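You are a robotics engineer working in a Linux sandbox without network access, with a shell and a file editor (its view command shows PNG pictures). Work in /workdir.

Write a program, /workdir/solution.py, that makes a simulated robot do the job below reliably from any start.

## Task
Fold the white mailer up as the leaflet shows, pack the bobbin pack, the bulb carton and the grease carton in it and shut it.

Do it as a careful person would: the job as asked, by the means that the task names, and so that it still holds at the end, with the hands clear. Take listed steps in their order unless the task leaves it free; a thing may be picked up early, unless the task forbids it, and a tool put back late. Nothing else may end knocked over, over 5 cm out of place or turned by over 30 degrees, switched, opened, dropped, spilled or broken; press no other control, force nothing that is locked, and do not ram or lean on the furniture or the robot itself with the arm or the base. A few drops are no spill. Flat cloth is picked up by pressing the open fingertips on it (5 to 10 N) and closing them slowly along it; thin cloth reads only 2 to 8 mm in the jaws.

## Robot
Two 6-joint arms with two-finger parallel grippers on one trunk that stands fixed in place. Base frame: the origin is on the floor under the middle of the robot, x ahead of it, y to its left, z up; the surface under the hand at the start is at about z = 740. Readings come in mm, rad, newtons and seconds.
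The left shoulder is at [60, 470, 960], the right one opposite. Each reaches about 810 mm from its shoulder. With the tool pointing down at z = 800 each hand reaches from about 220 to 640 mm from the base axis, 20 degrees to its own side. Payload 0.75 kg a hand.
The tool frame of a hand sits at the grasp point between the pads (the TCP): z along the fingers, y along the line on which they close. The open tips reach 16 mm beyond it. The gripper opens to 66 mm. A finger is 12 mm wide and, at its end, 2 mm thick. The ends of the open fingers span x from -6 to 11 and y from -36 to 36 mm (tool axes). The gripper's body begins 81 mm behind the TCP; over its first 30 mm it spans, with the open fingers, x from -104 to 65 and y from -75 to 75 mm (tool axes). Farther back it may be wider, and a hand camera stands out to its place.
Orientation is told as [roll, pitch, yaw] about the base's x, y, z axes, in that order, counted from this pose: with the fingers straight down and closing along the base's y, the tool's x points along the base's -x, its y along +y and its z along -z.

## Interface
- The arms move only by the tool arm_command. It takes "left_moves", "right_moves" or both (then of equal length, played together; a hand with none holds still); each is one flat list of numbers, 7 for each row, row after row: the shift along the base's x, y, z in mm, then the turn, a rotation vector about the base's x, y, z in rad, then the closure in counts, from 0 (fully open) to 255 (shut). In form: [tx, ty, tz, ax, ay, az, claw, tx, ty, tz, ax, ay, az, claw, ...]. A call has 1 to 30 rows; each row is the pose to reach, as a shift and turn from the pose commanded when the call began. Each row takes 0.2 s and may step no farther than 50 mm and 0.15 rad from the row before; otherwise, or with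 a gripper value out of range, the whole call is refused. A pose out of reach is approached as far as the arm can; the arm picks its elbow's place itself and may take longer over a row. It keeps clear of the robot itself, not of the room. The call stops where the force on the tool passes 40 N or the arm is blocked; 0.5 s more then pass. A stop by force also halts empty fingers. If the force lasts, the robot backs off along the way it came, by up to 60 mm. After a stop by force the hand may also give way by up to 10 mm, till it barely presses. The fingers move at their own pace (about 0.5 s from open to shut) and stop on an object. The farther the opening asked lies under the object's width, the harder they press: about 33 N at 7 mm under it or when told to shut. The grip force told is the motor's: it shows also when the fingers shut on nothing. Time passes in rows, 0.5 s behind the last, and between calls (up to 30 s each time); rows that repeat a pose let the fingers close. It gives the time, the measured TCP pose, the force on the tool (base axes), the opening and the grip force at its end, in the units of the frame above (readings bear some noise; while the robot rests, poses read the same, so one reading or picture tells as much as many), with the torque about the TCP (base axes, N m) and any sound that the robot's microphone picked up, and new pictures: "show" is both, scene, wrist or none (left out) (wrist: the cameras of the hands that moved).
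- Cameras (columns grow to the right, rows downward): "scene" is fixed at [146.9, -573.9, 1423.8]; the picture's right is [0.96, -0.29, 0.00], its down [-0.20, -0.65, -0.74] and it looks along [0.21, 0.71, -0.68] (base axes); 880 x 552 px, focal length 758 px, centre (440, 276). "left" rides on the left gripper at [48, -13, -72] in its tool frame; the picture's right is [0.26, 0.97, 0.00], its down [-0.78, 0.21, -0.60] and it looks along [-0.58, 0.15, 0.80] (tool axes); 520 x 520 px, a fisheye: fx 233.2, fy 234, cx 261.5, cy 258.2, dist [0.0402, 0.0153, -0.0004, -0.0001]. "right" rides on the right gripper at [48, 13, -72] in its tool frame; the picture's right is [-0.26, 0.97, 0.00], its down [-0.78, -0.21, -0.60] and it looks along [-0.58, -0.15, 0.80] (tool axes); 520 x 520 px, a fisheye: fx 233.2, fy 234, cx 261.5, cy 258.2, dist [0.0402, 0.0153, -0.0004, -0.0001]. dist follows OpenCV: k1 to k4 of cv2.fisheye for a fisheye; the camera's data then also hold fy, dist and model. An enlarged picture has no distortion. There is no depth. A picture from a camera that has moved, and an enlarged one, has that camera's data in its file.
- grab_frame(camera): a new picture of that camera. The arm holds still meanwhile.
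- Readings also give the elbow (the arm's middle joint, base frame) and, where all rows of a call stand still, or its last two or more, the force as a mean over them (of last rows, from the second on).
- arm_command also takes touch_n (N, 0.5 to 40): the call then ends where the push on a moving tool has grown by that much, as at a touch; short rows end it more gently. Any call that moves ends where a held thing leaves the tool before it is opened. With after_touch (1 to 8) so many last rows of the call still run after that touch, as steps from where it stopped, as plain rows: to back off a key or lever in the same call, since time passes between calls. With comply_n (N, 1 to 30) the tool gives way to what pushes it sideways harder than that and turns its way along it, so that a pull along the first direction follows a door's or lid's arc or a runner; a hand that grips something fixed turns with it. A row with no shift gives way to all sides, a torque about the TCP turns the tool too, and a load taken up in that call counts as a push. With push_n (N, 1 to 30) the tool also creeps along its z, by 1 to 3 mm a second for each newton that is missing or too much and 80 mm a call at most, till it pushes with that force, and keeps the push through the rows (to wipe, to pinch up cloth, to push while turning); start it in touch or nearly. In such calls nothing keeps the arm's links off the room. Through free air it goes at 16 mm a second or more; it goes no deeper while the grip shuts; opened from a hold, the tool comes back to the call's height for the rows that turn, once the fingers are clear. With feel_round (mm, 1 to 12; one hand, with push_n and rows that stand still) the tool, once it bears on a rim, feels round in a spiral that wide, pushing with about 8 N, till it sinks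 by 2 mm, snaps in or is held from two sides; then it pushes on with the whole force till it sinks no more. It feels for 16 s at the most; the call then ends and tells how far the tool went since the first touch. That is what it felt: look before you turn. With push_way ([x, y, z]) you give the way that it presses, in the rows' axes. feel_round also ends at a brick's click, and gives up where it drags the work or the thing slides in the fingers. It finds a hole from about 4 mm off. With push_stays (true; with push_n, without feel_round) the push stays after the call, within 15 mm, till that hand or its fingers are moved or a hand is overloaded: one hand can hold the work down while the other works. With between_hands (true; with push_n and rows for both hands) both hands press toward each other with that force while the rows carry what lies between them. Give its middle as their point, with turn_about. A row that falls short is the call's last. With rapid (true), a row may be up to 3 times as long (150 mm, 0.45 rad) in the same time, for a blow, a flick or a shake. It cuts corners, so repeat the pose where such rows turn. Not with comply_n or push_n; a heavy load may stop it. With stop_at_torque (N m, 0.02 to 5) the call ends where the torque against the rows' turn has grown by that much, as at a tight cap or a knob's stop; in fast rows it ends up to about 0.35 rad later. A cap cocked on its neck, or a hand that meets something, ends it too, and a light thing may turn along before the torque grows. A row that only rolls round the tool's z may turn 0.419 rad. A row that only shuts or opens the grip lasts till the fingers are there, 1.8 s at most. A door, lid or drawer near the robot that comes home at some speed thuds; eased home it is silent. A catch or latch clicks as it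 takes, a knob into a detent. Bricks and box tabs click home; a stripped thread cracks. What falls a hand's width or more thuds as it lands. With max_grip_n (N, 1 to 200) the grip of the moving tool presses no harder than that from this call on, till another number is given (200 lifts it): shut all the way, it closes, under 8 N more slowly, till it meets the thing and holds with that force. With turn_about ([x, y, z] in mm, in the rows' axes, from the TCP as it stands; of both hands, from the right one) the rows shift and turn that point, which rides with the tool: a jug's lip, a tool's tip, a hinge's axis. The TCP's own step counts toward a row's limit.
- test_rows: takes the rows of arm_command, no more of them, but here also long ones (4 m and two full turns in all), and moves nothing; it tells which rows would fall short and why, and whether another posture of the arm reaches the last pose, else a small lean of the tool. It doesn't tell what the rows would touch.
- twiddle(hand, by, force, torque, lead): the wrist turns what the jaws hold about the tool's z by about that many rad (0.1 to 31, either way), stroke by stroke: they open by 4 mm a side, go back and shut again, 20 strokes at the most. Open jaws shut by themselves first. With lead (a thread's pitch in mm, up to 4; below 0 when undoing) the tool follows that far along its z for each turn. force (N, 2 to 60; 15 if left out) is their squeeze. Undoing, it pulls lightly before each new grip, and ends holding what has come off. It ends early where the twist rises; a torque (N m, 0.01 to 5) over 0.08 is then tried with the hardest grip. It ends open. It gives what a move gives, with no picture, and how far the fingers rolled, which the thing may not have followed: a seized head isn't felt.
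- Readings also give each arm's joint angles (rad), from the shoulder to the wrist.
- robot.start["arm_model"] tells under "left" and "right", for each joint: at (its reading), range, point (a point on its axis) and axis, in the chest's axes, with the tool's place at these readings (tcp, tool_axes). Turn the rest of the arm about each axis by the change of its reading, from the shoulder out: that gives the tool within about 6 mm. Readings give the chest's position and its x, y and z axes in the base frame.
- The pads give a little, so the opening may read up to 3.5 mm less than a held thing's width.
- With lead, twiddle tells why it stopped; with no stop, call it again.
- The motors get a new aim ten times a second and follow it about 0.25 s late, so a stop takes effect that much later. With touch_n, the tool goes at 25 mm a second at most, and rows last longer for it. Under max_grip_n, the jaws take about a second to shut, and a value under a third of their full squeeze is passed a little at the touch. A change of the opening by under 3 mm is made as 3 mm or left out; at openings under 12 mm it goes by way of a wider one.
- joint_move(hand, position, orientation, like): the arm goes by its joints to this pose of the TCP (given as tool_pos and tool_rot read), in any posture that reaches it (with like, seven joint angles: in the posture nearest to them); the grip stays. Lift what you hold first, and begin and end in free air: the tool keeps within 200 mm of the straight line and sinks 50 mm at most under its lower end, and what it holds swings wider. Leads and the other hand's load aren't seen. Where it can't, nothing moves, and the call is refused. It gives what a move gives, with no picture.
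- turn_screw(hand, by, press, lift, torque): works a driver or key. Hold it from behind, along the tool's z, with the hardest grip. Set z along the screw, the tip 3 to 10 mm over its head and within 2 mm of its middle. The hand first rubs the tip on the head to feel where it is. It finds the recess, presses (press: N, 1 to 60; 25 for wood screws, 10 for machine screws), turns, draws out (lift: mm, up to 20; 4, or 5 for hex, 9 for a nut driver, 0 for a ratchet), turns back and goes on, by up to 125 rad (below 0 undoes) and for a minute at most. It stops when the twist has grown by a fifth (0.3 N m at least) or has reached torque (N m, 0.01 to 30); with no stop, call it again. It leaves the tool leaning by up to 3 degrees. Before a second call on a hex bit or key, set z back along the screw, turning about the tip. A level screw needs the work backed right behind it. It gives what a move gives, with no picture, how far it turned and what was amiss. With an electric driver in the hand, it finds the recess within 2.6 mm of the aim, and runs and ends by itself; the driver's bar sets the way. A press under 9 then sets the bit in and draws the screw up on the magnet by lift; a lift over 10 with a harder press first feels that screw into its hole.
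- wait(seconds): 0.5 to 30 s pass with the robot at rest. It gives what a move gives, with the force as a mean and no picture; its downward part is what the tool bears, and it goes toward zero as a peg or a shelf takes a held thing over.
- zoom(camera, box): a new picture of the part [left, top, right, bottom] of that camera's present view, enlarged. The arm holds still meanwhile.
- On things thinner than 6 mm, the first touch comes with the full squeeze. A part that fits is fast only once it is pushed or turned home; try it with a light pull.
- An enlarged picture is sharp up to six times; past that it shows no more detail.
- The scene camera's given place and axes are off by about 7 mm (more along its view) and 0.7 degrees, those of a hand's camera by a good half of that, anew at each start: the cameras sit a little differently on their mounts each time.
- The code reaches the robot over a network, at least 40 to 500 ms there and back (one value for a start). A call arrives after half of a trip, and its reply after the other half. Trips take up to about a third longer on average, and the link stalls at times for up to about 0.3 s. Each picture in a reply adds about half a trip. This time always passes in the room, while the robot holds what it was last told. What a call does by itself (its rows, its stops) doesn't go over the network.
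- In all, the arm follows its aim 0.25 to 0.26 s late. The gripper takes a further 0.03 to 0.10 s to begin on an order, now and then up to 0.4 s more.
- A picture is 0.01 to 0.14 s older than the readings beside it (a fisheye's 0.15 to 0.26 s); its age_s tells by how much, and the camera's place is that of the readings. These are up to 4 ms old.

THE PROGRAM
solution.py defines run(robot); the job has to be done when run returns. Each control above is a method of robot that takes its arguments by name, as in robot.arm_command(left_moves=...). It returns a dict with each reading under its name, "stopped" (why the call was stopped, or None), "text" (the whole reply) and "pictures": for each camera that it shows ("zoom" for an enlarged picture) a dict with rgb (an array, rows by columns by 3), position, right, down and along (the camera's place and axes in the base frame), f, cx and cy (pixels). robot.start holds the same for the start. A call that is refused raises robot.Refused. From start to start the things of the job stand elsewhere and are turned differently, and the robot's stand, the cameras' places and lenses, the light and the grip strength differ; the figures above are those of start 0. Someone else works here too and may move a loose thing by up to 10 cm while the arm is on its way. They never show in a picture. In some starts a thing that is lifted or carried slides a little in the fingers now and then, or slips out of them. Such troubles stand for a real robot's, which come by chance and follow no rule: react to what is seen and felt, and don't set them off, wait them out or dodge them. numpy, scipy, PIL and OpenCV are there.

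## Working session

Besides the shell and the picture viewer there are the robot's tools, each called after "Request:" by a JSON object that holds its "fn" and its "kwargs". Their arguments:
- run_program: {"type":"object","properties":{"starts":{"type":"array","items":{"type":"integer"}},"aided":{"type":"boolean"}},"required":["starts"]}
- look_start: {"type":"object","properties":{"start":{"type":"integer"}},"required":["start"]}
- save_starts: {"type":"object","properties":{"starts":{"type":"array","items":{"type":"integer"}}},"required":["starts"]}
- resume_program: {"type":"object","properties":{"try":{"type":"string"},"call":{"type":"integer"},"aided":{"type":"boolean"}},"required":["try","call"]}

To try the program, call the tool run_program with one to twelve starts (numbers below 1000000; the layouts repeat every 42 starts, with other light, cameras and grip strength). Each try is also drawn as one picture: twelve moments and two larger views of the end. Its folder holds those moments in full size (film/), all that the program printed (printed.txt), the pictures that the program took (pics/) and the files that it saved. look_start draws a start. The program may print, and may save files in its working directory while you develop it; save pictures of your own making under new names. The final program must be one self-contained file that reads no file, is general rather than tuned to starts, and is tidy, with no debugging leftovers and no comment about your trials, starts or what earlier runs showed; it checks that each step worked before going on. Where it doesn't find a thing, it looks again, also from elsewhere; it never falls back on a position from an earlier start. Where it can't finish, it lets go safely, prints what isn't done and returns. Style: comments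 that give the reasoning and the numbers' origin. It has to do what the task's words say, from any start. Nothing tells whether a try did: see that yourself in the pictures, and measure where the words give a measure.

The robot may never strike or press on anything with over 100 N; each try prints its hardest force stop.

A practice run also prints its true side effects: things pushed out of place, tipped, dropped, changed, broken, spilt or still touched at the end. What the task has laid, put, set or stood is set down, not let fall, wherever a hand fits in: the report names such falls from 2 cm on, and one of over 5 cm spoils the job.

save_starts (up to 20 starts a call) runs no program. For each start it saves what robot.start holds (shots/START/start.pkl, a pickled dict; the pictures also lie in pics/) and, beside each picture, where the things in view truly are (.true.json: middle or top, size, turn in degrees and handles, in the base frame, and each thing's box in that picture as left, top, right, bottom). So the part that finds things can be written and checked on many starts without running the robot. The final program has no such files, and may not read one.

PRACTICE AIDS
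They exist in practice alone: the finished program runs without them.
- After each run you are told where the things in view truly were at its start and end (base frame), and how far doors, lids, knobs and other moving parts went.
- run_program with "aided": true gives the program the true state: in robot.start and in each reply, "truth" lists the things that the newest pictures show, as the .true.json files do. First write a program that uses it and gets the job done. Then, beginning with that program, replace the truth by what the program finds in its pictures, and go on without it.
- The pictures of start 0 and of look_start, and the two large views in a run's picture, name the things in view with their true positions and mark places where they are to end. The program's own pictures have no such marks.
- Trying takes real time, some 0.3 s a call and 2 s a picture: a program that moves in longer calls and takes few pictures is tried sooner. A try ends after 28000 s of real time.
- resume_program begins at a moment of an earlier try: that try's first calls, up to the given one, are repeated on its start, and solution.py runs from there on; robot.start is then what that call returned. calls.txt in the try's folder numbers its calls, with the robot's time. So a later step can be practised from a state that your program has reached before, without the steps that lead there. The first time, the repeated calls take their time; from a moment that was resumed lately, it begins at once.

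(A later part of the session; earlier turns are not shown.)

```bash
cd /workdir && sed -n 1,330p src/p7_job.py
```

```text
# ---------------------------------------------------------------- the job

EARS_SITE = vec(383, 107, -90)
WALL_SITES = {RIGHT: vec(371, 109, -90), LEFT: vec(385, 60, -85)}
PACKING_SITES = [vec(362, 58, -56), vec(345, 75, -45), vec(385, 45, -70), vec(360, 20, -90), vec(380, 120, -90)]
ASIDE_SITES = [vec(385, 200, -90), vec(345, 10, -90), vec(345, 280, -90)]
LID_SITE = vec(378, 15, -86)
HANDOVER_SITE = vec(375, 105, -90)

STEADY = leaning(5, 31, 185)
FRONT_STROKE = [(35, -101, 10, -90, 9, 0, 30), (35, -87, 8, -90, 9, 0, 30), (35, -76, 21, -90, 9, 0, 30),
                (35, -64, 32, -90, 9, 0, 30), (35, -52, 39, -101, 10, 0, 30), (35, -40, 44, -110, 12, 0, 30),
                (35, -27, 44, -116, 13, 0, 30), (35, -17, 40, -121, 15, 0, 30), (35, -9, 34, -125, 17, 0, 30),
                (35, -3, 24, -125, 17, 0, 30)]
EAR_STROKES = {
    ("back ear", LEFT): [(114, 86, 10, 0, 40, -24, 0), (116, 73, 10, 0, 40, -24, 0), (117, 49, 14, -15, 40, -39, 0),
                         (103, 29, 18, -15, 40, -39, 0), (83, 21, 20, -15, 50, -63, 0), (68, 23, 20, -15, 50, -63, 0),
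                         (54, 31, 19, -25, 50, -73, 0)],
    ("front ear", LEFT): [(114, -82, 11, -20, 40, -129, 0), (114, -68, 11, -20, 40, -129, 0),
                          (112, -43, 13, -20, 40, -129, 0), (101, -28, 15, -20, 40, -129, 0),
                          (85, -21, 17, -15, 40, -124, 0), (70, -22, 17, -15, 40, -124, 0),
                          (55, -30, 17, -15, 40, -124, 0)],
    ("back ear", RIGHT): [(119, 84, 11, 13, 38, -20, 0), (121, 67, 12, 13, 38, -20, 0), (120, 46, 14, 6, 38, -16, 0),
                          (106, 26, 19, -1, 40, -12, 0), (86, 19, 21, -7, 44, -16, 0), (66, 22, 21, -11, 50, -24, 0),
                          (52, 30, 19, -14, 54, -30, 0)],
    ("front ear", RIGHT): [(106, -62, 13, -60, 8, 30, 46), (106, -46, 13, -60, 8, 30, 30), (100, -30, 16, -45, 8, 45, 30),
                           (85, -19, 18, -30, 9, 60, 30), (68, -18, 19, -15, 10, 75, 30), (54, -23, 19, 0, 12, 88, 30),
                           (39, -31, 19, 20, 16, 92, 30)],
}
WALL_STROKE = [(208, -15, 32, 6, 46, 0, 0), (175, -15, 38, 6, 46, 0, 0), (152, -15, 52, 7, 42, 10, 0),
               (135, -18, 64, 6, 33, 35, 0), (135, -29, 62, 0, 22, 70, 58), (110, -20, 62, -11, 15, 90, 58),
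               (94, -20, 53, -23, 15, 90, 58), (66, -20, 48, -40, 15, 90, 45), (67, -20, 39, -51, 14, 90, 42),
               (69, -20, 25, -70, 12, 90, 35), (72, -20, 12, -90, 11, 90, 30)]
SLOTS = {"bobbin pack": (1, 0), "bulb carton": (45, -15), "grease carton": (-44, 15)}
OPEN_BOX = {name: 90 for name in HINGES if name not in ("lid", "flap", ("wing", LEFT), ("wing", RIGHT))}
WING_RISE, WING_SPAN = 38, 43.4
LID_HINGE, LID_LENGTH = vec(0, 54, 54.5), 104.5


BACK_LIFT = [(36, -69, 70, 52, 37, 242), (55, -69, 67, 55, 30, 246), (75, -69, 60, 54, 24, 249),
             (90, -69, 54, 49, 23, 250), (130, -69, 38, 38, 33, 251)]
BACK_PRESS = [(45, -65, 45, 52, 42, 238), (62, -65, 50, 47, 33, 240), (75, -50, 54, 38, 25, 255), (85, 0, 55, 30, 20, 260),
              (95, 25, 54, 30, 24, 255), (110, 25, 53, 24, 40, 250), (125, 20, 52, 20, 50, 250), (160, 5, 46, 18, 72, 265)]


def wing_finger(radius, angle, up=0, spread=66, gap=0):
    """The outer of two fingers `spread` apart on a circle round the flat lid's left wing crease."""
    rot = leaning(180, 9, -90)
    return vec(-72.3 - radius * cos(angle), 165, radius * sin(angle) + up) - across(rot, -X) * spread / 2, rot, gap


def back_push(table, angle, force=0):
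    """Shut fingertips behind the back wall; the hand slants so that lid, wings and table stay clear of it."""
    angles, *columns = zip(*table)
    x, radius, slant, rise, roll = (np.interp(angle, angles, column) for column in columns)
    tip = vec(x, 54, CARD / 2) + radius * spoke(angle) + 4 * spoke(angle - 90)
    return tip, pointing(sin(slant) * X - cos(slant) * spoke(rise), X) @ about(Z, roll), 0, force * spoke(angle + 100)


def crest(side, gap=0, lid=0, flap=0, push=0):
    """The pinch on the tuck flap, from one side, with lid and flap folded so far."""
    crease = LID_HINGE + LID_LENGTH * spoke(90 + lid)
    folded = about(X, lid + flap)
    return crease + folded @ (side * 42, 0, 28), folded @ pointing(-vec(side * sin(68), 0, cos(68)), Z), gap, -push * Z


def slot_goal(box, carton, up):
    """The held carton so far above its place in the box; at the side walls the hand tilts away from them."""
    x, tilt = SLOTS[carton.name]
    height = CARD + max(7, carton.size[2] / 2 - 1) + abs(sin(tilt)) * carton.size[0] / 2 + 1
    return box.goal(vec(x + 0.008 * tilt * up, 4, height + up), about(Y, tilt) @ leaning(-90, PACKING_LEAN, 90), 0)


def wing_hold(side, wing, back, gap=0):
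    """The pinch on a wing of the raised lid, with wing and back wall folded so far."""
    out, tipped = vec(side * cos(wing), -sin(wing), 0), about(X, back - 90)
    tip = vec(side * 72.3, 0, 112) + 16 * out
    return 54 * Y + tipped @ tip, tipped @ pointing(-out * cos(WING_RISE) - Z * sin(WING_RISE), Z), gap


def wing_push(side, angle, force=0):
    """One finger behind an upright lid's wing; the gap narrows so that the other finger misses the lid."""
    azimuth = np.interp(angle, (0, 120), (28, 0))
    rot = pointing(-vec(side * cos(azimuth) * cos(25), sin(azimuth) * cos(25), sin(25)), Z)
    normal = vec(side * sin(angle), cos(angle), 0)
    tip = vec(side * 72.3, 54, 107) + np.interp(angle, (0, 70), (26, 33)) * vec(side * cos(angle), -sin(angle), 0) + 1.5 * normal
    gap = min(46, 55.5 - tip[1] + np.interp(angle, (100, 135), (12, 0))) if angle > 60 else 46
    return tip + gap / 2 * across(rot, Y), rot, gap, -force * np.interp(angle, (-10, 10, 110, 140), (0, 1, 1, 0)) * normal


def straddle(lid, flap, force=0):
    """One finger on the lid and one on the flap, astride their crease."""
    crease = LID_HINGE - 12 * X + LID_LENGTH * spoke(90 + lid)
    on_lid = crease - 18 * spoke(90 + lid) + 1.5 * spoke(lid)
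    on_flap = crease + 25 * spoke(90 + lid + flap) + 1.5 * spoke(lid + flap)
    rot = pointing(np.cross(unit(on_lid - on_flap), X) - np.tan(np.radians(10)) * X, X)
    return (on_lid + on_flap) / 2, rot, np.linalg.norm(on_lid - on_flap), force * spoke(lid + flap + 180)


def backstop(y, force=0):
    return vec(-12, y, 42), leaning(146, 61, 235), 0, -force * Y


def lid_press(lid, gap=46, lean=-12, force=0):
    """The back finger on the lid, 20 mm from the flap's crease."""
    rot = pointing(-vec(0.18, -np.tan(np.radians(lean)), 1), X)
    tip = LID_HINGE - 10 * X + (LID_LENGTH - 20) * spoke(90 + lid) + 1.5 * spoke(lid)
    return tip - gap / 2 * across(rot, Y), rot, gap, -force * Z


class Job(Hands):
    """The leaflet's steps."""

    def __init__(self, robot):
        super().__init__(robot)
        self.locked = []

    def lay_out(self):
        """Choose where each fold is made, clear the cartons from there and bring the blank to the first place."""
        self.back_site = vec(max(315, self.table.front + 45), 120, -86)
        self.front_site = vec(max(398, self.table.front + 120), 118, -93)
        self.wing_site = vec(self.back_site[0], 115, -88)
        while self.table.before_leaflet(self.box.at(self.wing_site).outline()).min() < 16:
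            self.wing_site[0] -= 2
        self.box = self.box.at(self.box.site - (0, 0, 360 * np.round((self.box.site[2] + 90) / 360)))

        def handy(carton):
            return self.packer(carton, Mailer(*PACKING_SITES[0], OPEN_BOX))[0] > 2

        for _ in range(10):
            free = self.free_ground()
            crowding = [name for room, name in sorted((free(c.cloud()).min(), n) for n, c in self.cartons.items()) if room < -6]
            plans = chain((self.plan_shift(name, free, handy, self.box) for name in crowding),
                          (self.plan_haul(name, self.box) for name in crowding))
            plan = next(filter(None, plans), None)
            if not plan:
                break
            plan()
        self.centre_blank()
        self.box = Mailer(*self.box.site)
        self.sittings.append((self.box, []))
        self.portray()

    def centre_blank(self):
        self.withdraw("right")
        self.drag("left", [((x, 0), leaning(0, 0, camera)) for x in (-110, 110, -168, 168) for camera in (0, 180, 25, -25, 155, 205)],
                  self.wing_site)

    def free_ground(self):
        """A function: how far points lie from the ground that the blank and the hands will sweep."""
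        sites = [*self.route(self.wing_site), *np.linspace(self.wing_site, self.front_site, 5)]
        swept = cKDTree(np.vstack([self.box.at(site).cloud()[::2] for site in sites]))
        near, far = self.wing_site[0], self.front_site[0]

        def free(points):
            beyond = np.maximum(near - points[..., 0], points[..., 0] - far)
            edge = 110 - np.interp(beyond, (65, 85, 115, 135), (212, 165, 165, 132))
            beside = np.maximum(edge - points[..., 1], points[..., 0] - far - 215)
            return np.minimum(swept.query(points, distance_upper_bound=100)[0] - 14, beside)
        return free

    def steady(self, force, spot=(126, 0), favour=None):
        return self.hold("right", spot, STEADY, force, favour)

    def slide(self, site):
        self.drag("right", [((124, 0), STEADY)], site)

    def nip_wing(self):
        """Raise the left wing by the friction of a fingertip that bears on its cut edge."""
        arm = self.arms["left"]

        def height():
            return (self.at("left") + across(self.axes("left"), -X) * arm.width / 2)[2]

        outside = WING_SPAN + 6
        self.go("left", wing_finger(outside, 0, 14, 66, 66))
        self.settle("left", wing_finger(outside, 0, 9, 66, 66))
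        heights = []
        for up in range(0, -19, -3):          # down till the table stops the finger
            self.go("left", wing_finger(outside, 0, up, 66, 66), pace=3, touching=True)
            heights.append(height())
            if len(heights) > 2 and heights[-3] - heights[-1] < 1.2:
                break
        for _ in range(2):
            self.go("left", *[wing_finger(outside, 0, up)] * 2, touching=True, max_grip_n=4.5)
        radius = WING_SPAN + 2
        self.go("left", wing_finger(radius, 0, up), pace=1.2, touching=True)
        while height() < heights[-1] + 4 and up < 16:
            up, radius = up + 1.5, max(radius - 0.8, WING_SPAN - 5)
            self.go("left", wing_finger(radius, 0, up), touching=True)
        angles = np.linspace(np.degrees(up / WING_SPAN) + 5, 50, 8)
        self.go("left", *[wing_finger(WING_SPAN - 5, angle) for angle in angles], pace=3, touching=True)
        self.go("left", *[wing_finger(WING_SPAN - 5, 50, 0, 66, 66)] * 2, wing_finger(WING_SPAN + 8, 25, 0, 50, 50),
                wing_finger(WING_SPAN + 8, 5, 0, 40, 40), max_grip_n=200)
        self.expect({("wing", LEFT): 28})
        self.see(*HANDS, loose={("wing", LEFT): 20})

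    def take_wing(self):
        """Pin the lid, get a finger under its left wing, stand the wing up and pinch it."""
        self.fly("left", wing_finger(WING_SPAN + 6, 0, 60, 66, 66))
        self.see("left")
        (spot, held, _), = self.choose("right", [[posed((50, 120, 12, a, 32, a + 180, 66))] for a in (0, -12, -25)], enough=8)
        self.hold("right", spot[:2], held, 22)
        self.see(*HANDS)
        for _ in range(3):
            if self.box.folds["wing", LEFT] < 12:
                self.nip_wing()
        self.require(("wing", LEFT), 12)
        self.go("left", wing_finger(WING_SPAN + 8, 5, 0, 40, 40))
        self.go("left", *[wing_finger(42, angle, -down, 40, 40) for angle, down in
                          ((25, 13), (35, 13), (45, 13), (60, 14), (75, 17), (90, 22))], pace=6, touching=True)
        self.go("left", *[self.wing_pinch(0, gap) for gap in (20, 0, 0)], pace=6, touching=True)
        self.expect({("wing", LEFT): 90})

    @staticmethod
    def wing_pinch(back, gap=0):
        rise = np.interp(back, (0, 45, 80, 100), (90, 125, 135, 138))
        tip = vec(-72.3, 54, CARD / 2) + 114 * spoke(back) + 16.5 * spoke(back + 90)
        return tip, pointing(-spoke(rise), spoke(rise + 90)), gap

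    def start_back_wall(self):
        """Swing lid and back wall up by the wing, far enough for fingers to get behind the wall."""
        if self.box.folds["back"] > 28:
            return
        self.centre_blank()
        self.take_wing()
        self.unhold("right", 14)
        goal, = self.choose("right", [[posed((45, y, 14, a, 32, 180, 0))] for y, a in ((-15, -20), (-10, -10), (-5, 0))])
        self.fly("right", goal)
        pressed = raised(goal, -11)
        self.go("right", pressed, (*pressed, -22 * Z), pace=4, touching=True)
        self.go("left", *[self.wing_pinch(angle) for angle in np.linspace(0, 96, 16)], pace=12, touching=True, max_grip_n=18)
        self.robot.wait(seconds=15)
        opened = self.wing_pinch(96, 40)
        self.go("left", opened, opened, backed(opened, 40), max_grip_n=200)
        self.expect({"back": 41, ("wing", LEFT): 52})
        self.unhold("right", 20)
        self.fly("left", posed((190, 20, 150, 0, 20, -90, 66), LEFT))
        self.see(*HANDS, loose={"back": 15, "lid": 8, ("wing", LEFT): 15})
        self.require("back", 28)

    def nip_front_wall(self):
        """One finger pins the bottom, the other bears on the wall's cut edge; the hand then rolls over the first."""
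        middle, force = vec(24, -78, 0), 22
        self.fly("left", (middle + 60 * Z, leaning(0, 0, 0), 66))
        self.see(*HANDS)
        rot = self.hold("left", middle[:2], about(-X, -2.6) @ leaning(0, 0, 0), force, favour=Y)
        outer = across(rot, -Y)
        pin = middle + 1.5 * Z - 33 * outer

        def rolled(angle, gap, push):
            return pin + about(-X, angle) @ outer * 30.5, about(-X, angle) @ rot, gap, -push * Z

        self.go("left", *[rolled(0, 0, force)] * 4, touching=True, max_grip_n=8)
        self.go("left", *[rolled(angle, 0, force) for angle in np.linspace(4, 42, 11)], pace=3, touching=True)
        self.go("left", rolled(42, 66, force), rolled(42, 66, force), rolled(42, 66, 0), touching=True, max_grip_n=200)
        tip, leant, _, _ = rolled(42, 66, 0)
        self.go("left", (tip + (0, -6, 8), leant, 66), (middle + (0, -12, 45), rot, 66), pace=12)
        self.expect({"front": 22})
        self.see(*HANDS, loose={"front": 15})

    def front_wall(self):
        self.slide(self.front_site)
        self.fly("right", (vec(190, 0, 70), STEADY, 66))
        for _ in range(4):
            if self.box.folds["front"] < 12:
                self.nip_front_wall()
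        self.require("front", 12)
        self.steady(28, favour=-Y)
        self.see(*HANDS)
        stroke = [posed(row) for row in FRONT_STROKE]
        first = np.searchsorted((40, 40, 62), self.box.folds["front"])        # the first pose outside the wall
        if first:
            self.fly("left", raised(stroke[first], 55))
        else:
            self.fly("left", raised(stroke[0], 27))
        self.go("left", stroke[first])
        self.go("left", *stroke[first + 1:], pace=6, touching=True)
        self.robot.wait(seconds=15)
        self.go("left", *[raised(goal, 3) for goal in stroke[:3:-1]], raised(stroke[2], 55), pace=10)
        self.expect({"front": 85})
        self.see(*HANDS, loose={"front": 15})
        self.unhold("right", 20)
        self.require("front", 72)

    def lift_back_wall(self):
        if self.box.folds["back"] > 54:
            return
        self.withdraw("left")
        self.slide(self.back_site)
        self.steady(30, (122, 0))
        start = back_push(BACK_LIFT, 33)
        self.fly("left", (start[0] + (-90, 18, 32), *start[1:3]))
        self.see(*HANDS)
        self.go("left", start)
        for a, b in ((40, 70), (75, 95), (100, 115), (120, 135)):
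            self.go("left", *[back_push(BACK_LIFT, angle) for angle in np.linspace(a, b, 4)], pace=8, touching=True)
        self.robot.wait(seconds=10)
        end = back_push(BACK_LIFT, 55)
        self.go("left", *[back_push(BACK_LIFT, angle) for angle in np.linspace(120, 55, 6)], (end[0] + (-90, 18, 32), *end[1:3]), pace=15)
        self.expect({"back": 70})
        self.see(*HANDS, loose={"back": 15})
        self.unhold("right", 14)
        self.require("back", 54)

    def press_back_wall(self):
        self.slide(self.back_site)
        self.steady(30, (150, 0))
        start = back_push(BACK_LIFT, 55)
        self.fly("left", (start[0] + (-90, 18, 32), *start[1:3]))
        self.see(*HANDS)
        first = min(self.box.folds["back"] - 4, 85)
        self.go("left", back_push(BACK_PRESS, min(first, 62)))
        self.go("left", *[back_push(BACK_PRESS, angle, np.interp(angle, (110, 150), (0, 13))) for angle in np.linspace(66, 150, 15)],
                pace=8, touching=True)
        self.robot.wait(seconds=20)
        self.go("left", *[back_push(BACK_PRESS, angle) for angle in np.linspace(140, 80, 10)], pace=15)
        end = back_push(BACK_PRESS, 78)
        self.go("left", (end[0] + (-60, 12, 21), *end[1:3]))
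        self.expect({"back": 88})
        self.fly("left", raised(posed(EAR_STROKES["back ear", LEFT][0], LEFT), 70))
        self.see(*HANDS, loose={"back": 12, "front": 8, ("wing", LEFT): 10, ("back ear", LEFT): 10, ("back ear", RIGHT): 10})
        self.unhold("right", 20)
        self.require("back", 76)

    def ear(self, name):
        side = name[1]
        hand, stroke = hand_of(side), [posed(row, side) for row in EAR_STROKES[name]]
```

```bash
cd /workdir && sed -n 331,601p src/p7_job.py; cat tmp/ed.py; cat lg.sh; cat tmp/brief.py
```

```text
        self.fly(hand, backed(stroke[0], 60))
        self.see(*HANDS)
        self.go(hand, backed(stroke[0], 60), stroke[0])
        self.go(hand, *stroke[1:], pace=6, touching=True)
        self.robot.wait(seconds=8)
        self.go(hand, *stroke[-2:2:-1], backed(stroke[3], 60), pace=10)
        self.expect({name: 80})
        self.see(*HANDS, loose={name: 15})
        self.require(name, 62)

    def ears(self, side):
        if side == LEFT:
            self.withdraw("left")
            self.slide(EARS_SITE)
            self.steady(26)
        else:
            self.slide(EARS_SITE)
            self.hold("left", (-125, 0), leaning(175, 28, -5), 25)
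        for name in (("back ear", side), ("front ear", side)):
            if self.box.folds[name] < 62:
                self.ear(name)
        self.unhold(hand_of(-side))

    def square_lid(self, side):
        """Set the wing flat and the back wall upright: a leaning wall tilts its ear up into the side wall's way."""
        hand = hand_of(side)
        wing, back = min(self.box.folds["wing", side], 26), self.box.folds["back"] + self.box.folds["lid"] / 2
        self.bear(self.handle(push=12))
        opened = wing_hold(side, wing, back, 56)
        self.fly(hand, backed(opened, 60))
        self.go(hand, opened, *[wing_hold(side, wing, back)] * 3, pace=12, touching=True, max_grip_n=200)
        if wing > 3:
            self.go(hand, *[wing_hold(side, angle, 90) for angle in np.linspace(wing, -16, 5)], pace=10, touching=True)
            self.robot.wait(seconds=4)
        opened = wing_hold(side, 0, 93, 40)
        self.go(hand, *[wing_hold(side, 0, 93)] * 3, pace=6, touching=True)
        self.go(hand, opened, opened, backed(opened, 60), pace=12)
        self.expect({"back": 89, ("wing", side): 0})
        self.see(hand, loose={("wing", side): 10, "back": 5})
        self.bear(self.handle())

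    def roll_wall(self, side):
        hand, other = hand_of(side), hand_of(-side)
        stroke = [posed(row, side) for row in WALL_STROKE]
        self.carry(WALL_SITES[side], 8)
        self.fly(hand, posed((235, -15, 90, *WALL_STROKE[0][3:]), side))
        self.see(hand)
        self.bear(self.handle(up=12, roll=12))
        self.go(hand, posed((225, -15, 60, *WALL_STROKE[0][3:]), side), stroke[0])
        self.go(hand, stroke[1], pace=5, touching=True)
        self.rig.move(**{hand: [self.box.goal(*stroke[2])] * 2,
                         other: [self.box.goal(*self.handle(up=2)), self.box.goal(*self.handle(push=12))]},
                      pace=5, touching=True)
        self.go(hand, *stroke[3:6], pace=6, touching=True)
        self.go(hand, *stroke[6:], pace=6, touching=True)
        self.expect({("outer", side): 90, ("top", side): 90, ("inner", side): 90})

    def lock_wall(self, side):
        hand, arm, clicks = hand_of(side), self.arms[hand_of(side)], self.rig.clicks
        for height in (12, 16, 19, 22, 25):
            pinch = posed((80, -20, height, -90, 11, 90, 0), side)
            self.go(hand, *[pinch] * 4, touching=True, max_grip_n=15)
            if arm.width < 11:
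                break
        tip, rot = self.at(hand), pinch[1]
        for force, grip in ((5, 15), (15, 15), (25, 15), (15, 8)):
            self.go(hand, *[(tip, rot, 0, -force * Z)] * 4, touching=True, max_grip_n=grip)
        self.go(hand, (tip, rot, 0), touching=True)
        self.go(hand, (tip, rot, 30), (tip, rot, 30), backed((tip, rot, 30), 60), pace=10, max_grip_n=200)
        top = posed((78, -18, 57, 0, 0, 50, 0), side)
        if self.rig.clicks < clicks + 2:
            self.go(hand, raised(top, 25), raised(top, 7))
            self.settle(hand, raised(top, 7))
            self.go(hand, (*top, -25 * Z), touching=True)
            self.go(hand, top, raised(top, 35))
        if self.rig.clicks == clicks:
            self.expect({("outer", side): 50, ("top", side): 37, ("inner", side): 68})
            raise Unfinished("the side wall's tabs have not clicked")
        self.locked.append(side)

    def side_wall(self, side):
        if side in self.locked:
            return
        self.withdraw(hand_of(side))
        self.grab(-side)
        self.square_lid(side)
        self.roll_wall(side)
        self.lock_wall(side)
        if side == LEFT:
            self.withdraw("left")
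            self.carry(PACKING_SITES[0])
        self.let_go()

    def move_box(self, site):
        """Carry the box by its front wall; where neither hand can go the whole way, each takes a part."""
        rooms = {side: self.gauge(hand_of(side), ["mailer", "partner"]) for side in (RIGHT, LEFT)}

        def ease(side, end):
            goals = [self.box.at(at).goal(*posed(HANDLE, side)) for at in np.linspace(self.box.site, end, 4)]
            return min(10, self.ease(hand_of(side), goals, rooms[side]))

        for end in [site] if max(ease(side, site) for side in rooms) > 3 else [HANDOVER_SITE, site]:
            if np.abs((self.box.site - end) / (8, 10, 3)).max() > 1:
                side = max(rooms, key=lambda side: ease(side, end))
                self.withdraw(hand_of(-side))
                self.grab(side)
                self.carry(end, 3)
                self.let_go()

    def packer(self, carton, box):
        """The room, hand and grasp with which a carton is best taken to its slot in a box."""
        options = []
        for hand in HANDS[::-1]:
            room = self.gauge(hand, [carton.name, "partner"], mailer=box)
            reach = self.ease(hand, [slot_goal(box, carton, up) for up in (0, 80)], lambda q, gap: 99)
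            options += [(min(3, reach, self.grasp_ease(hand, carton, grasp, room)), hand, grasp)
                        for grasp in ((PACKING_LEAN, 1, 1), (PACKING_LEAN, -1, 1))]
        return max(options, key=lambda option: option[0])

    def make_way(self, name):
        """Move the box, or else the carton, so that a hand can take the one to the other."""
        others = cKDTree(np.vstack([carton.cloud() for carton in self.cartons.values()]))

        def passable(site):
            way = np.vstack([self.low_outline(self.box.at(between)) for between in np.linspace(self.box.site, site, 6)[1:]])
            return self.table.margin(self.low_outline(self.box.at(site))).min() > 0 and others.query(way)[0].min() > 8

        for site in filter(passable, PACKING_SITES):
            if self.packer(self.cartons[name], self.box.at(site))[0] > 1:
                return self.move_box(site)
        packing = self.box.at(PACKING_SITES[0])
        for site in [self.box.site, *filter(passable, ASIDE_SITES)]:
            box = self.box.at(site)
            near = cKDTree(np.vstack([packing.cloud(), box.cloud()])[:, :2])
            reach = np.linalg.norm(vec(*self.cartons[name][1:3]) - HANDY_SPOT)

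            def free(points):
                nearer = max(reach, 150) - np.linalg.norm(points[..., :2] - HANDY_SPOT, axis=-1)
                return np.minimum(near.query(points[..., :2])[0] - 45, nearer)

            plan = (self.plan_shift(name, free, lambda there: self.packer(there, packing)[0] > 2, box)
                    or self.plan_haul(name, box))
            if plan:
                self.move_box(site)
                return plan()
        raise Unfinished(f"the {name} lies where no hand can take it")

    def pack(self, name):
        for _ in range(10):
            if (np.abs(self.box.local(self.cartons[name].world(Z / 2))[:2]) < (70, 46)).all():
                del self.cartons[name]
                return
            ease, hand, grasp = self.packer(self.cartons[name], self.box)
            if ease < -1:
                self.make_way(name)
                continue
            self.give_way(hand)
            self.travel(hand, slot_goal(self.box, self.cartons[name], 80)._replace(gap=66))
            self.see(hand)
            if self.pick(hand, name, grasp):
                self.put(*(slot_goal(self.box, self.cartons[name], up) for up in (70, 0)))
                self.find_cartons([name], [self.rig.look(hand)])
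        raise Unfinished(f"the {name} is not packed")

    def take_flap(self, side):
        """Pinch the tuck flap as it stands, set it and the lid upright, and press the box down by it."""
        hand, folds = hand_of(side), self.box.folds
        self.fly(hand, backed(crest(side, 36, folds["lid"], folds["flap"]), 60))
        self.see(hand)
        folds = self.box.folds
        lid, flap = folds["lid"] + 1.4 * (folds["back"] - 90), folds["flap"]      # the back wall swings the flap farther
        opened = crest(side, 36, lid, flap)
        self.go(hand, backed(opened, 45), opened, pace=10, max_grip_n=200)
        self.settle(hand, opened)
        self.go(hand, *[crest(side, 0, lid, flap)] * 4, crest(side, push=6), pace=8, touching=True)
        if not 1 < self.arms[hand].width < 6:
            raise Unfinished("the tuck flap is not between the fingers")

    def leave_flap(self, side, lid=0, flap=0):
        hand, opened = hand_of(side), crest(side, 34, lid, flap)
        self.go(hand, crest(side, 0, lid, flap), touching=True)
        self.go(hand, opened, opened, backed(opened, 100), pace=12)

    def fold_wing(self, side):
        self.move_box(LID_SITE)
        self.take_flap(-side)
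        hand, start = hand_of(side), wing_push(side, -35)
        aside = vec(side, 0, 0.3)
        self.fly(hand, (start[0] + 50 * aside, *start[1:3]))
        self.go(hand, start)
        self.see(hand)
        self.sweep({hand: [wing_push(side, angle, 4) for angle in np.linspace(-20, 152, 18)]})
        self.robot.wait(seconds=15)
        end = wing_push(side, 75)
        self.go(hand, *[wing_push(side, angle) for angle in np.linspace(152, 75, 7)], (end[0] + 100 * aside, *end[1:3]), pace=10)
        self.expect({("wing", side): 88})
        self.see(hand, loose={("wing", side): 12})
        self.leave_flap(-side)
        self.require(("wing", side), 80)

    def prefold(self):
        self.move_box(LID_SITE)
        self.take_flap(RIGHT)
        self.fly("left", (vec(-190, 90, 110), backstop(0)[1], 0))
        self.go("right", *[crest(RIGHT, 0, 0, angle, 5) for angle in np.linspace(0, 84, 9)], pace=6, touching=True)
        self.robot.wait(seconds=8)
        self.sweep({"right": [crest(RIGHT, 0, 56 * t, 84 - 30 * t, 3) for t in np.linspace(0, 1, 9)]})
        self.robot.wait(seconds=12)
        self.go("right", *[crest(RIGHT, 0, 56 - 24 * t, 54 - 6 * t) for t in np.linspace(0, 1, 5)], pace=6, touching=True)
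        self.leave_flap(RIGHT, 32, 48)
        self.expect({"lid": 31, "flap": 44})
        self.see(*HANDS, loose={"lid": 10, "flap": 12})
        self.require("lid", 20)
        self.require("flap", 32)

    def tuck(self):
        lid, flap = self.box.folds["lid"], self.box.folds["flap"]
        self.fly("left", (vec(-98, 87, 63), *backstop(0)[1:3]))
        self.go("left", backstop(67))
        self.settle("left", backstop(67))
        self.go("left", backstop(54), pace=3, touching=True)
        self.see(*HANDS)
        behind = self.at("left")[1]
        first = straddle(58, flap + 3)

        def lowering(angle):
            return first[0] + LID_LENGTH * (spoke(90 + angle) - spoke(148)), *first[1:3]

        self.fly("right", (lowering(lid)[0] + (20, 0, 36), *first[1:3]))
        self.go("right", raised(lowering(lid), 12))
        self.see("right")
        self.sweep({"right": [lowering(angle) for angle in np.linspace(lid, 58, 6)]})
        marks = [(58, flap + 3), (57, 75), (57, 95), (57, 112), (58, 113), (65, 111), (73, 105)]
        path = [(*at, np.interp(at[1], (50, 110), (0, 5))) for a, b in zip(marks, marks[1:]) for at in np.linspace(a, b, 4)[1:]]
        self.sweep({"right": [straddle(*at) for at in path], "left": [backstop(behind, at[2]) for at in path]}, pace=5)
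        self.rig.move(left=self.box.goal(*backstop(behind)), right=self.box.goal(*lid_press(73, 36, 25)), pace=4, touching=True)
        self.go("left", backstop(behind + 5), (vec(-68, 75, 54), *backstop(0)[1:3]))
        self.go("right", lid_press(74, 46, 5), lid_press(75), pace=4, touching=True)

    def shut(self):
        if self.box.folds["lid"] < 68:
            self.tuck()
        else:
            self.fly("right", raised(lid_press(self.box.folds["lid"]), 30))
            self.see("right")
        for angle, force in ((80, 2), (85, 2), (90, 2), (91, 5), (91, 10), (91, 15)):
            self.go("right", lid_press(angle, force=force), pace=4, touching=True)
        self.robot.wait(seconds=5)
        self.go("right", lid_press(90), raised(lid_press(90), 50), pace=6)
        self.expect({"lid": 90, "flap": 90})
        self.see(*HANDS, loose={"lid": 8})
        self.require("lid", 86)

    def steps(self):
        """What is to be done, in order: its name, the method with its arguments, and the creases that it bends."""
        yield "finding the things", (self.survey,), []
        yield "laying the blank out", (self.lay_out,), []
        yield "starting the back wall", (self.start_back_wall,), [("wing", LEFT), "back"]
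        yield "the front wall", (self.front_wall,), ["front"]
        yield "lifting the back wall", (self.lift_back_wall,), ["back"]
        yield "the back wall", (self.press_back_wall,), ["back"]
        for side in (LEFT, RIGHT):
            yield f"the {hand_of(side)} ears", (self.ears, side), [("back ear", side), ("front ear", side)]
        for side in (RIGHT, LEFT):
            yield f"the {hand_of(side)} side wall", (self.side_wall, side), [(part, side) for part in ("outer", "top", "inner")]
        for name in SLOTS:
            yield f"packing the {name}", (self.pack, name), []
        for side in (RIGHT, LEFT):
            yield f"the lid's {hand_of(side)} wing", (self.fold_wing, side), [("wing", side)]
        yield "creasing the tuck flap", (self.prefold,), ["lid", "flap"]
        yield "shutting the lid", (self.shut,), ["lid", "flap"]
def sub(fn,a,b,n=1):
    s=open(fn).read(); assert s.count(a)>=1,(fn,a)
    if n==1: assert s.count(a)==1,(fn,a,s.count(a))
    open(fn,'w').write(s.replace(a,b))
def between(fn,a,b,new):
    s=open(fn).read(); assert s.count(a)==1,(fn,a,s.count(a)); i=s.index(a); k=s.index(b,i+1) if b else len(s)
    open(fn,'w').write(s[:i]+new+s[k:])
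p1,p2,p3,p4,p5,p6,p7=['/workdir/src/'+n for n in('p1_core.py','p2_mailer.py','p3_vision.py','p4_room.py','p5_cell.py','p6_hands.py','p7_job.py')]
#!/bin/bash
# lg.sh run from to [width]
d=$(ls -d /workdir/runs/$1* | head -1); [ -d /workdir/runs/$1 ] && d=/workdir/runs/$1
awk -v a=$2 -v b=$3 '($1+0>=a && $1+0<=b)' $d/log.txt | sed -e 's/\. / /g; s/\.\]/]/g; s/\[ */[/g; s/  */ /g; s/-0\([] ]\)/0\1/g; s/ \]/]/g' | cut -c1-${4:-170}
import sys,re,glob
# brief.py run [from to]: changes of folds by >=6 deg, SEE errors that are large, stops and prints
run=sys.argv[1]; a=int(sys.argv[2]) if len(sys.argv)>2 else 0; b=int(sys.argv[3]) if len(sys.argv)>3 else 9999
for d in sorted(glob.glob(f'/workdir/runs/{run}*')):
    print('##',d.split('/')[-1]); last={}; cur=''
    for L in open(d+'/log.txt'):
        L=L.rstrip(); w=L.split(); n=int(w[0])
        if not a<=n<=b: continue
        L=re.sub(r'\[ +','[',re.sub(r' +',' ',L))
        if w[1]=='==': print(cur); cur=f'{n} =={w[2]} {" ".join(w[-2:])}:'
        elif w[1]=='SEE':
            e=[float(x) for x in re.search(r'err \[(.*?)\]',L).group(1).split()]; rest=L.split(']')[1].strip()
            rest=' '.join(r for r in rest.split() if abs(float(re.search(r'(-?\d+)/',r).group(1))-float(r.split('/')[1]))>9)
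            if max(map(abs,e))>3.5 or abs(e[2])>2 or rest: cur+=f' <{n} {w[2]} {",".join(f"{x:.0f}" for x in e)} {rest}>'
        elif w[1] in('!','PRINT'): cur+=f' ({n} {" ".join(w[2:])[:70]})'
        elif w[1]=='FIND': pass
        else:
            m=re.search(r' t(\d+) (.*)$',L) or re.search(r' t(\d+)()$',L)
            if not m: continue
            F={k:int(v) for k,v in re.findall(r'([a-zA-Z]+)(-?\d+)',m.group(2))}; F['tilt']=int(m.group(1))
            if w[1] in sys.argv[4:] or w[1] in ('unhold','let_go','leave_flap','withdraw','put'):
                ch=[f'{k}{F.get(k,0)}' for k in {**last,**F} if abs(F.get(k,0)-last.get(k,0))>=4]
                if ch: cur+=f' {n}:'+','.join(ch); last.update({k:F.get(k,0) for k in {**last,**F} if abs(F.get(k,0)-last.get(k,0))>=4})
    print(cur)
```

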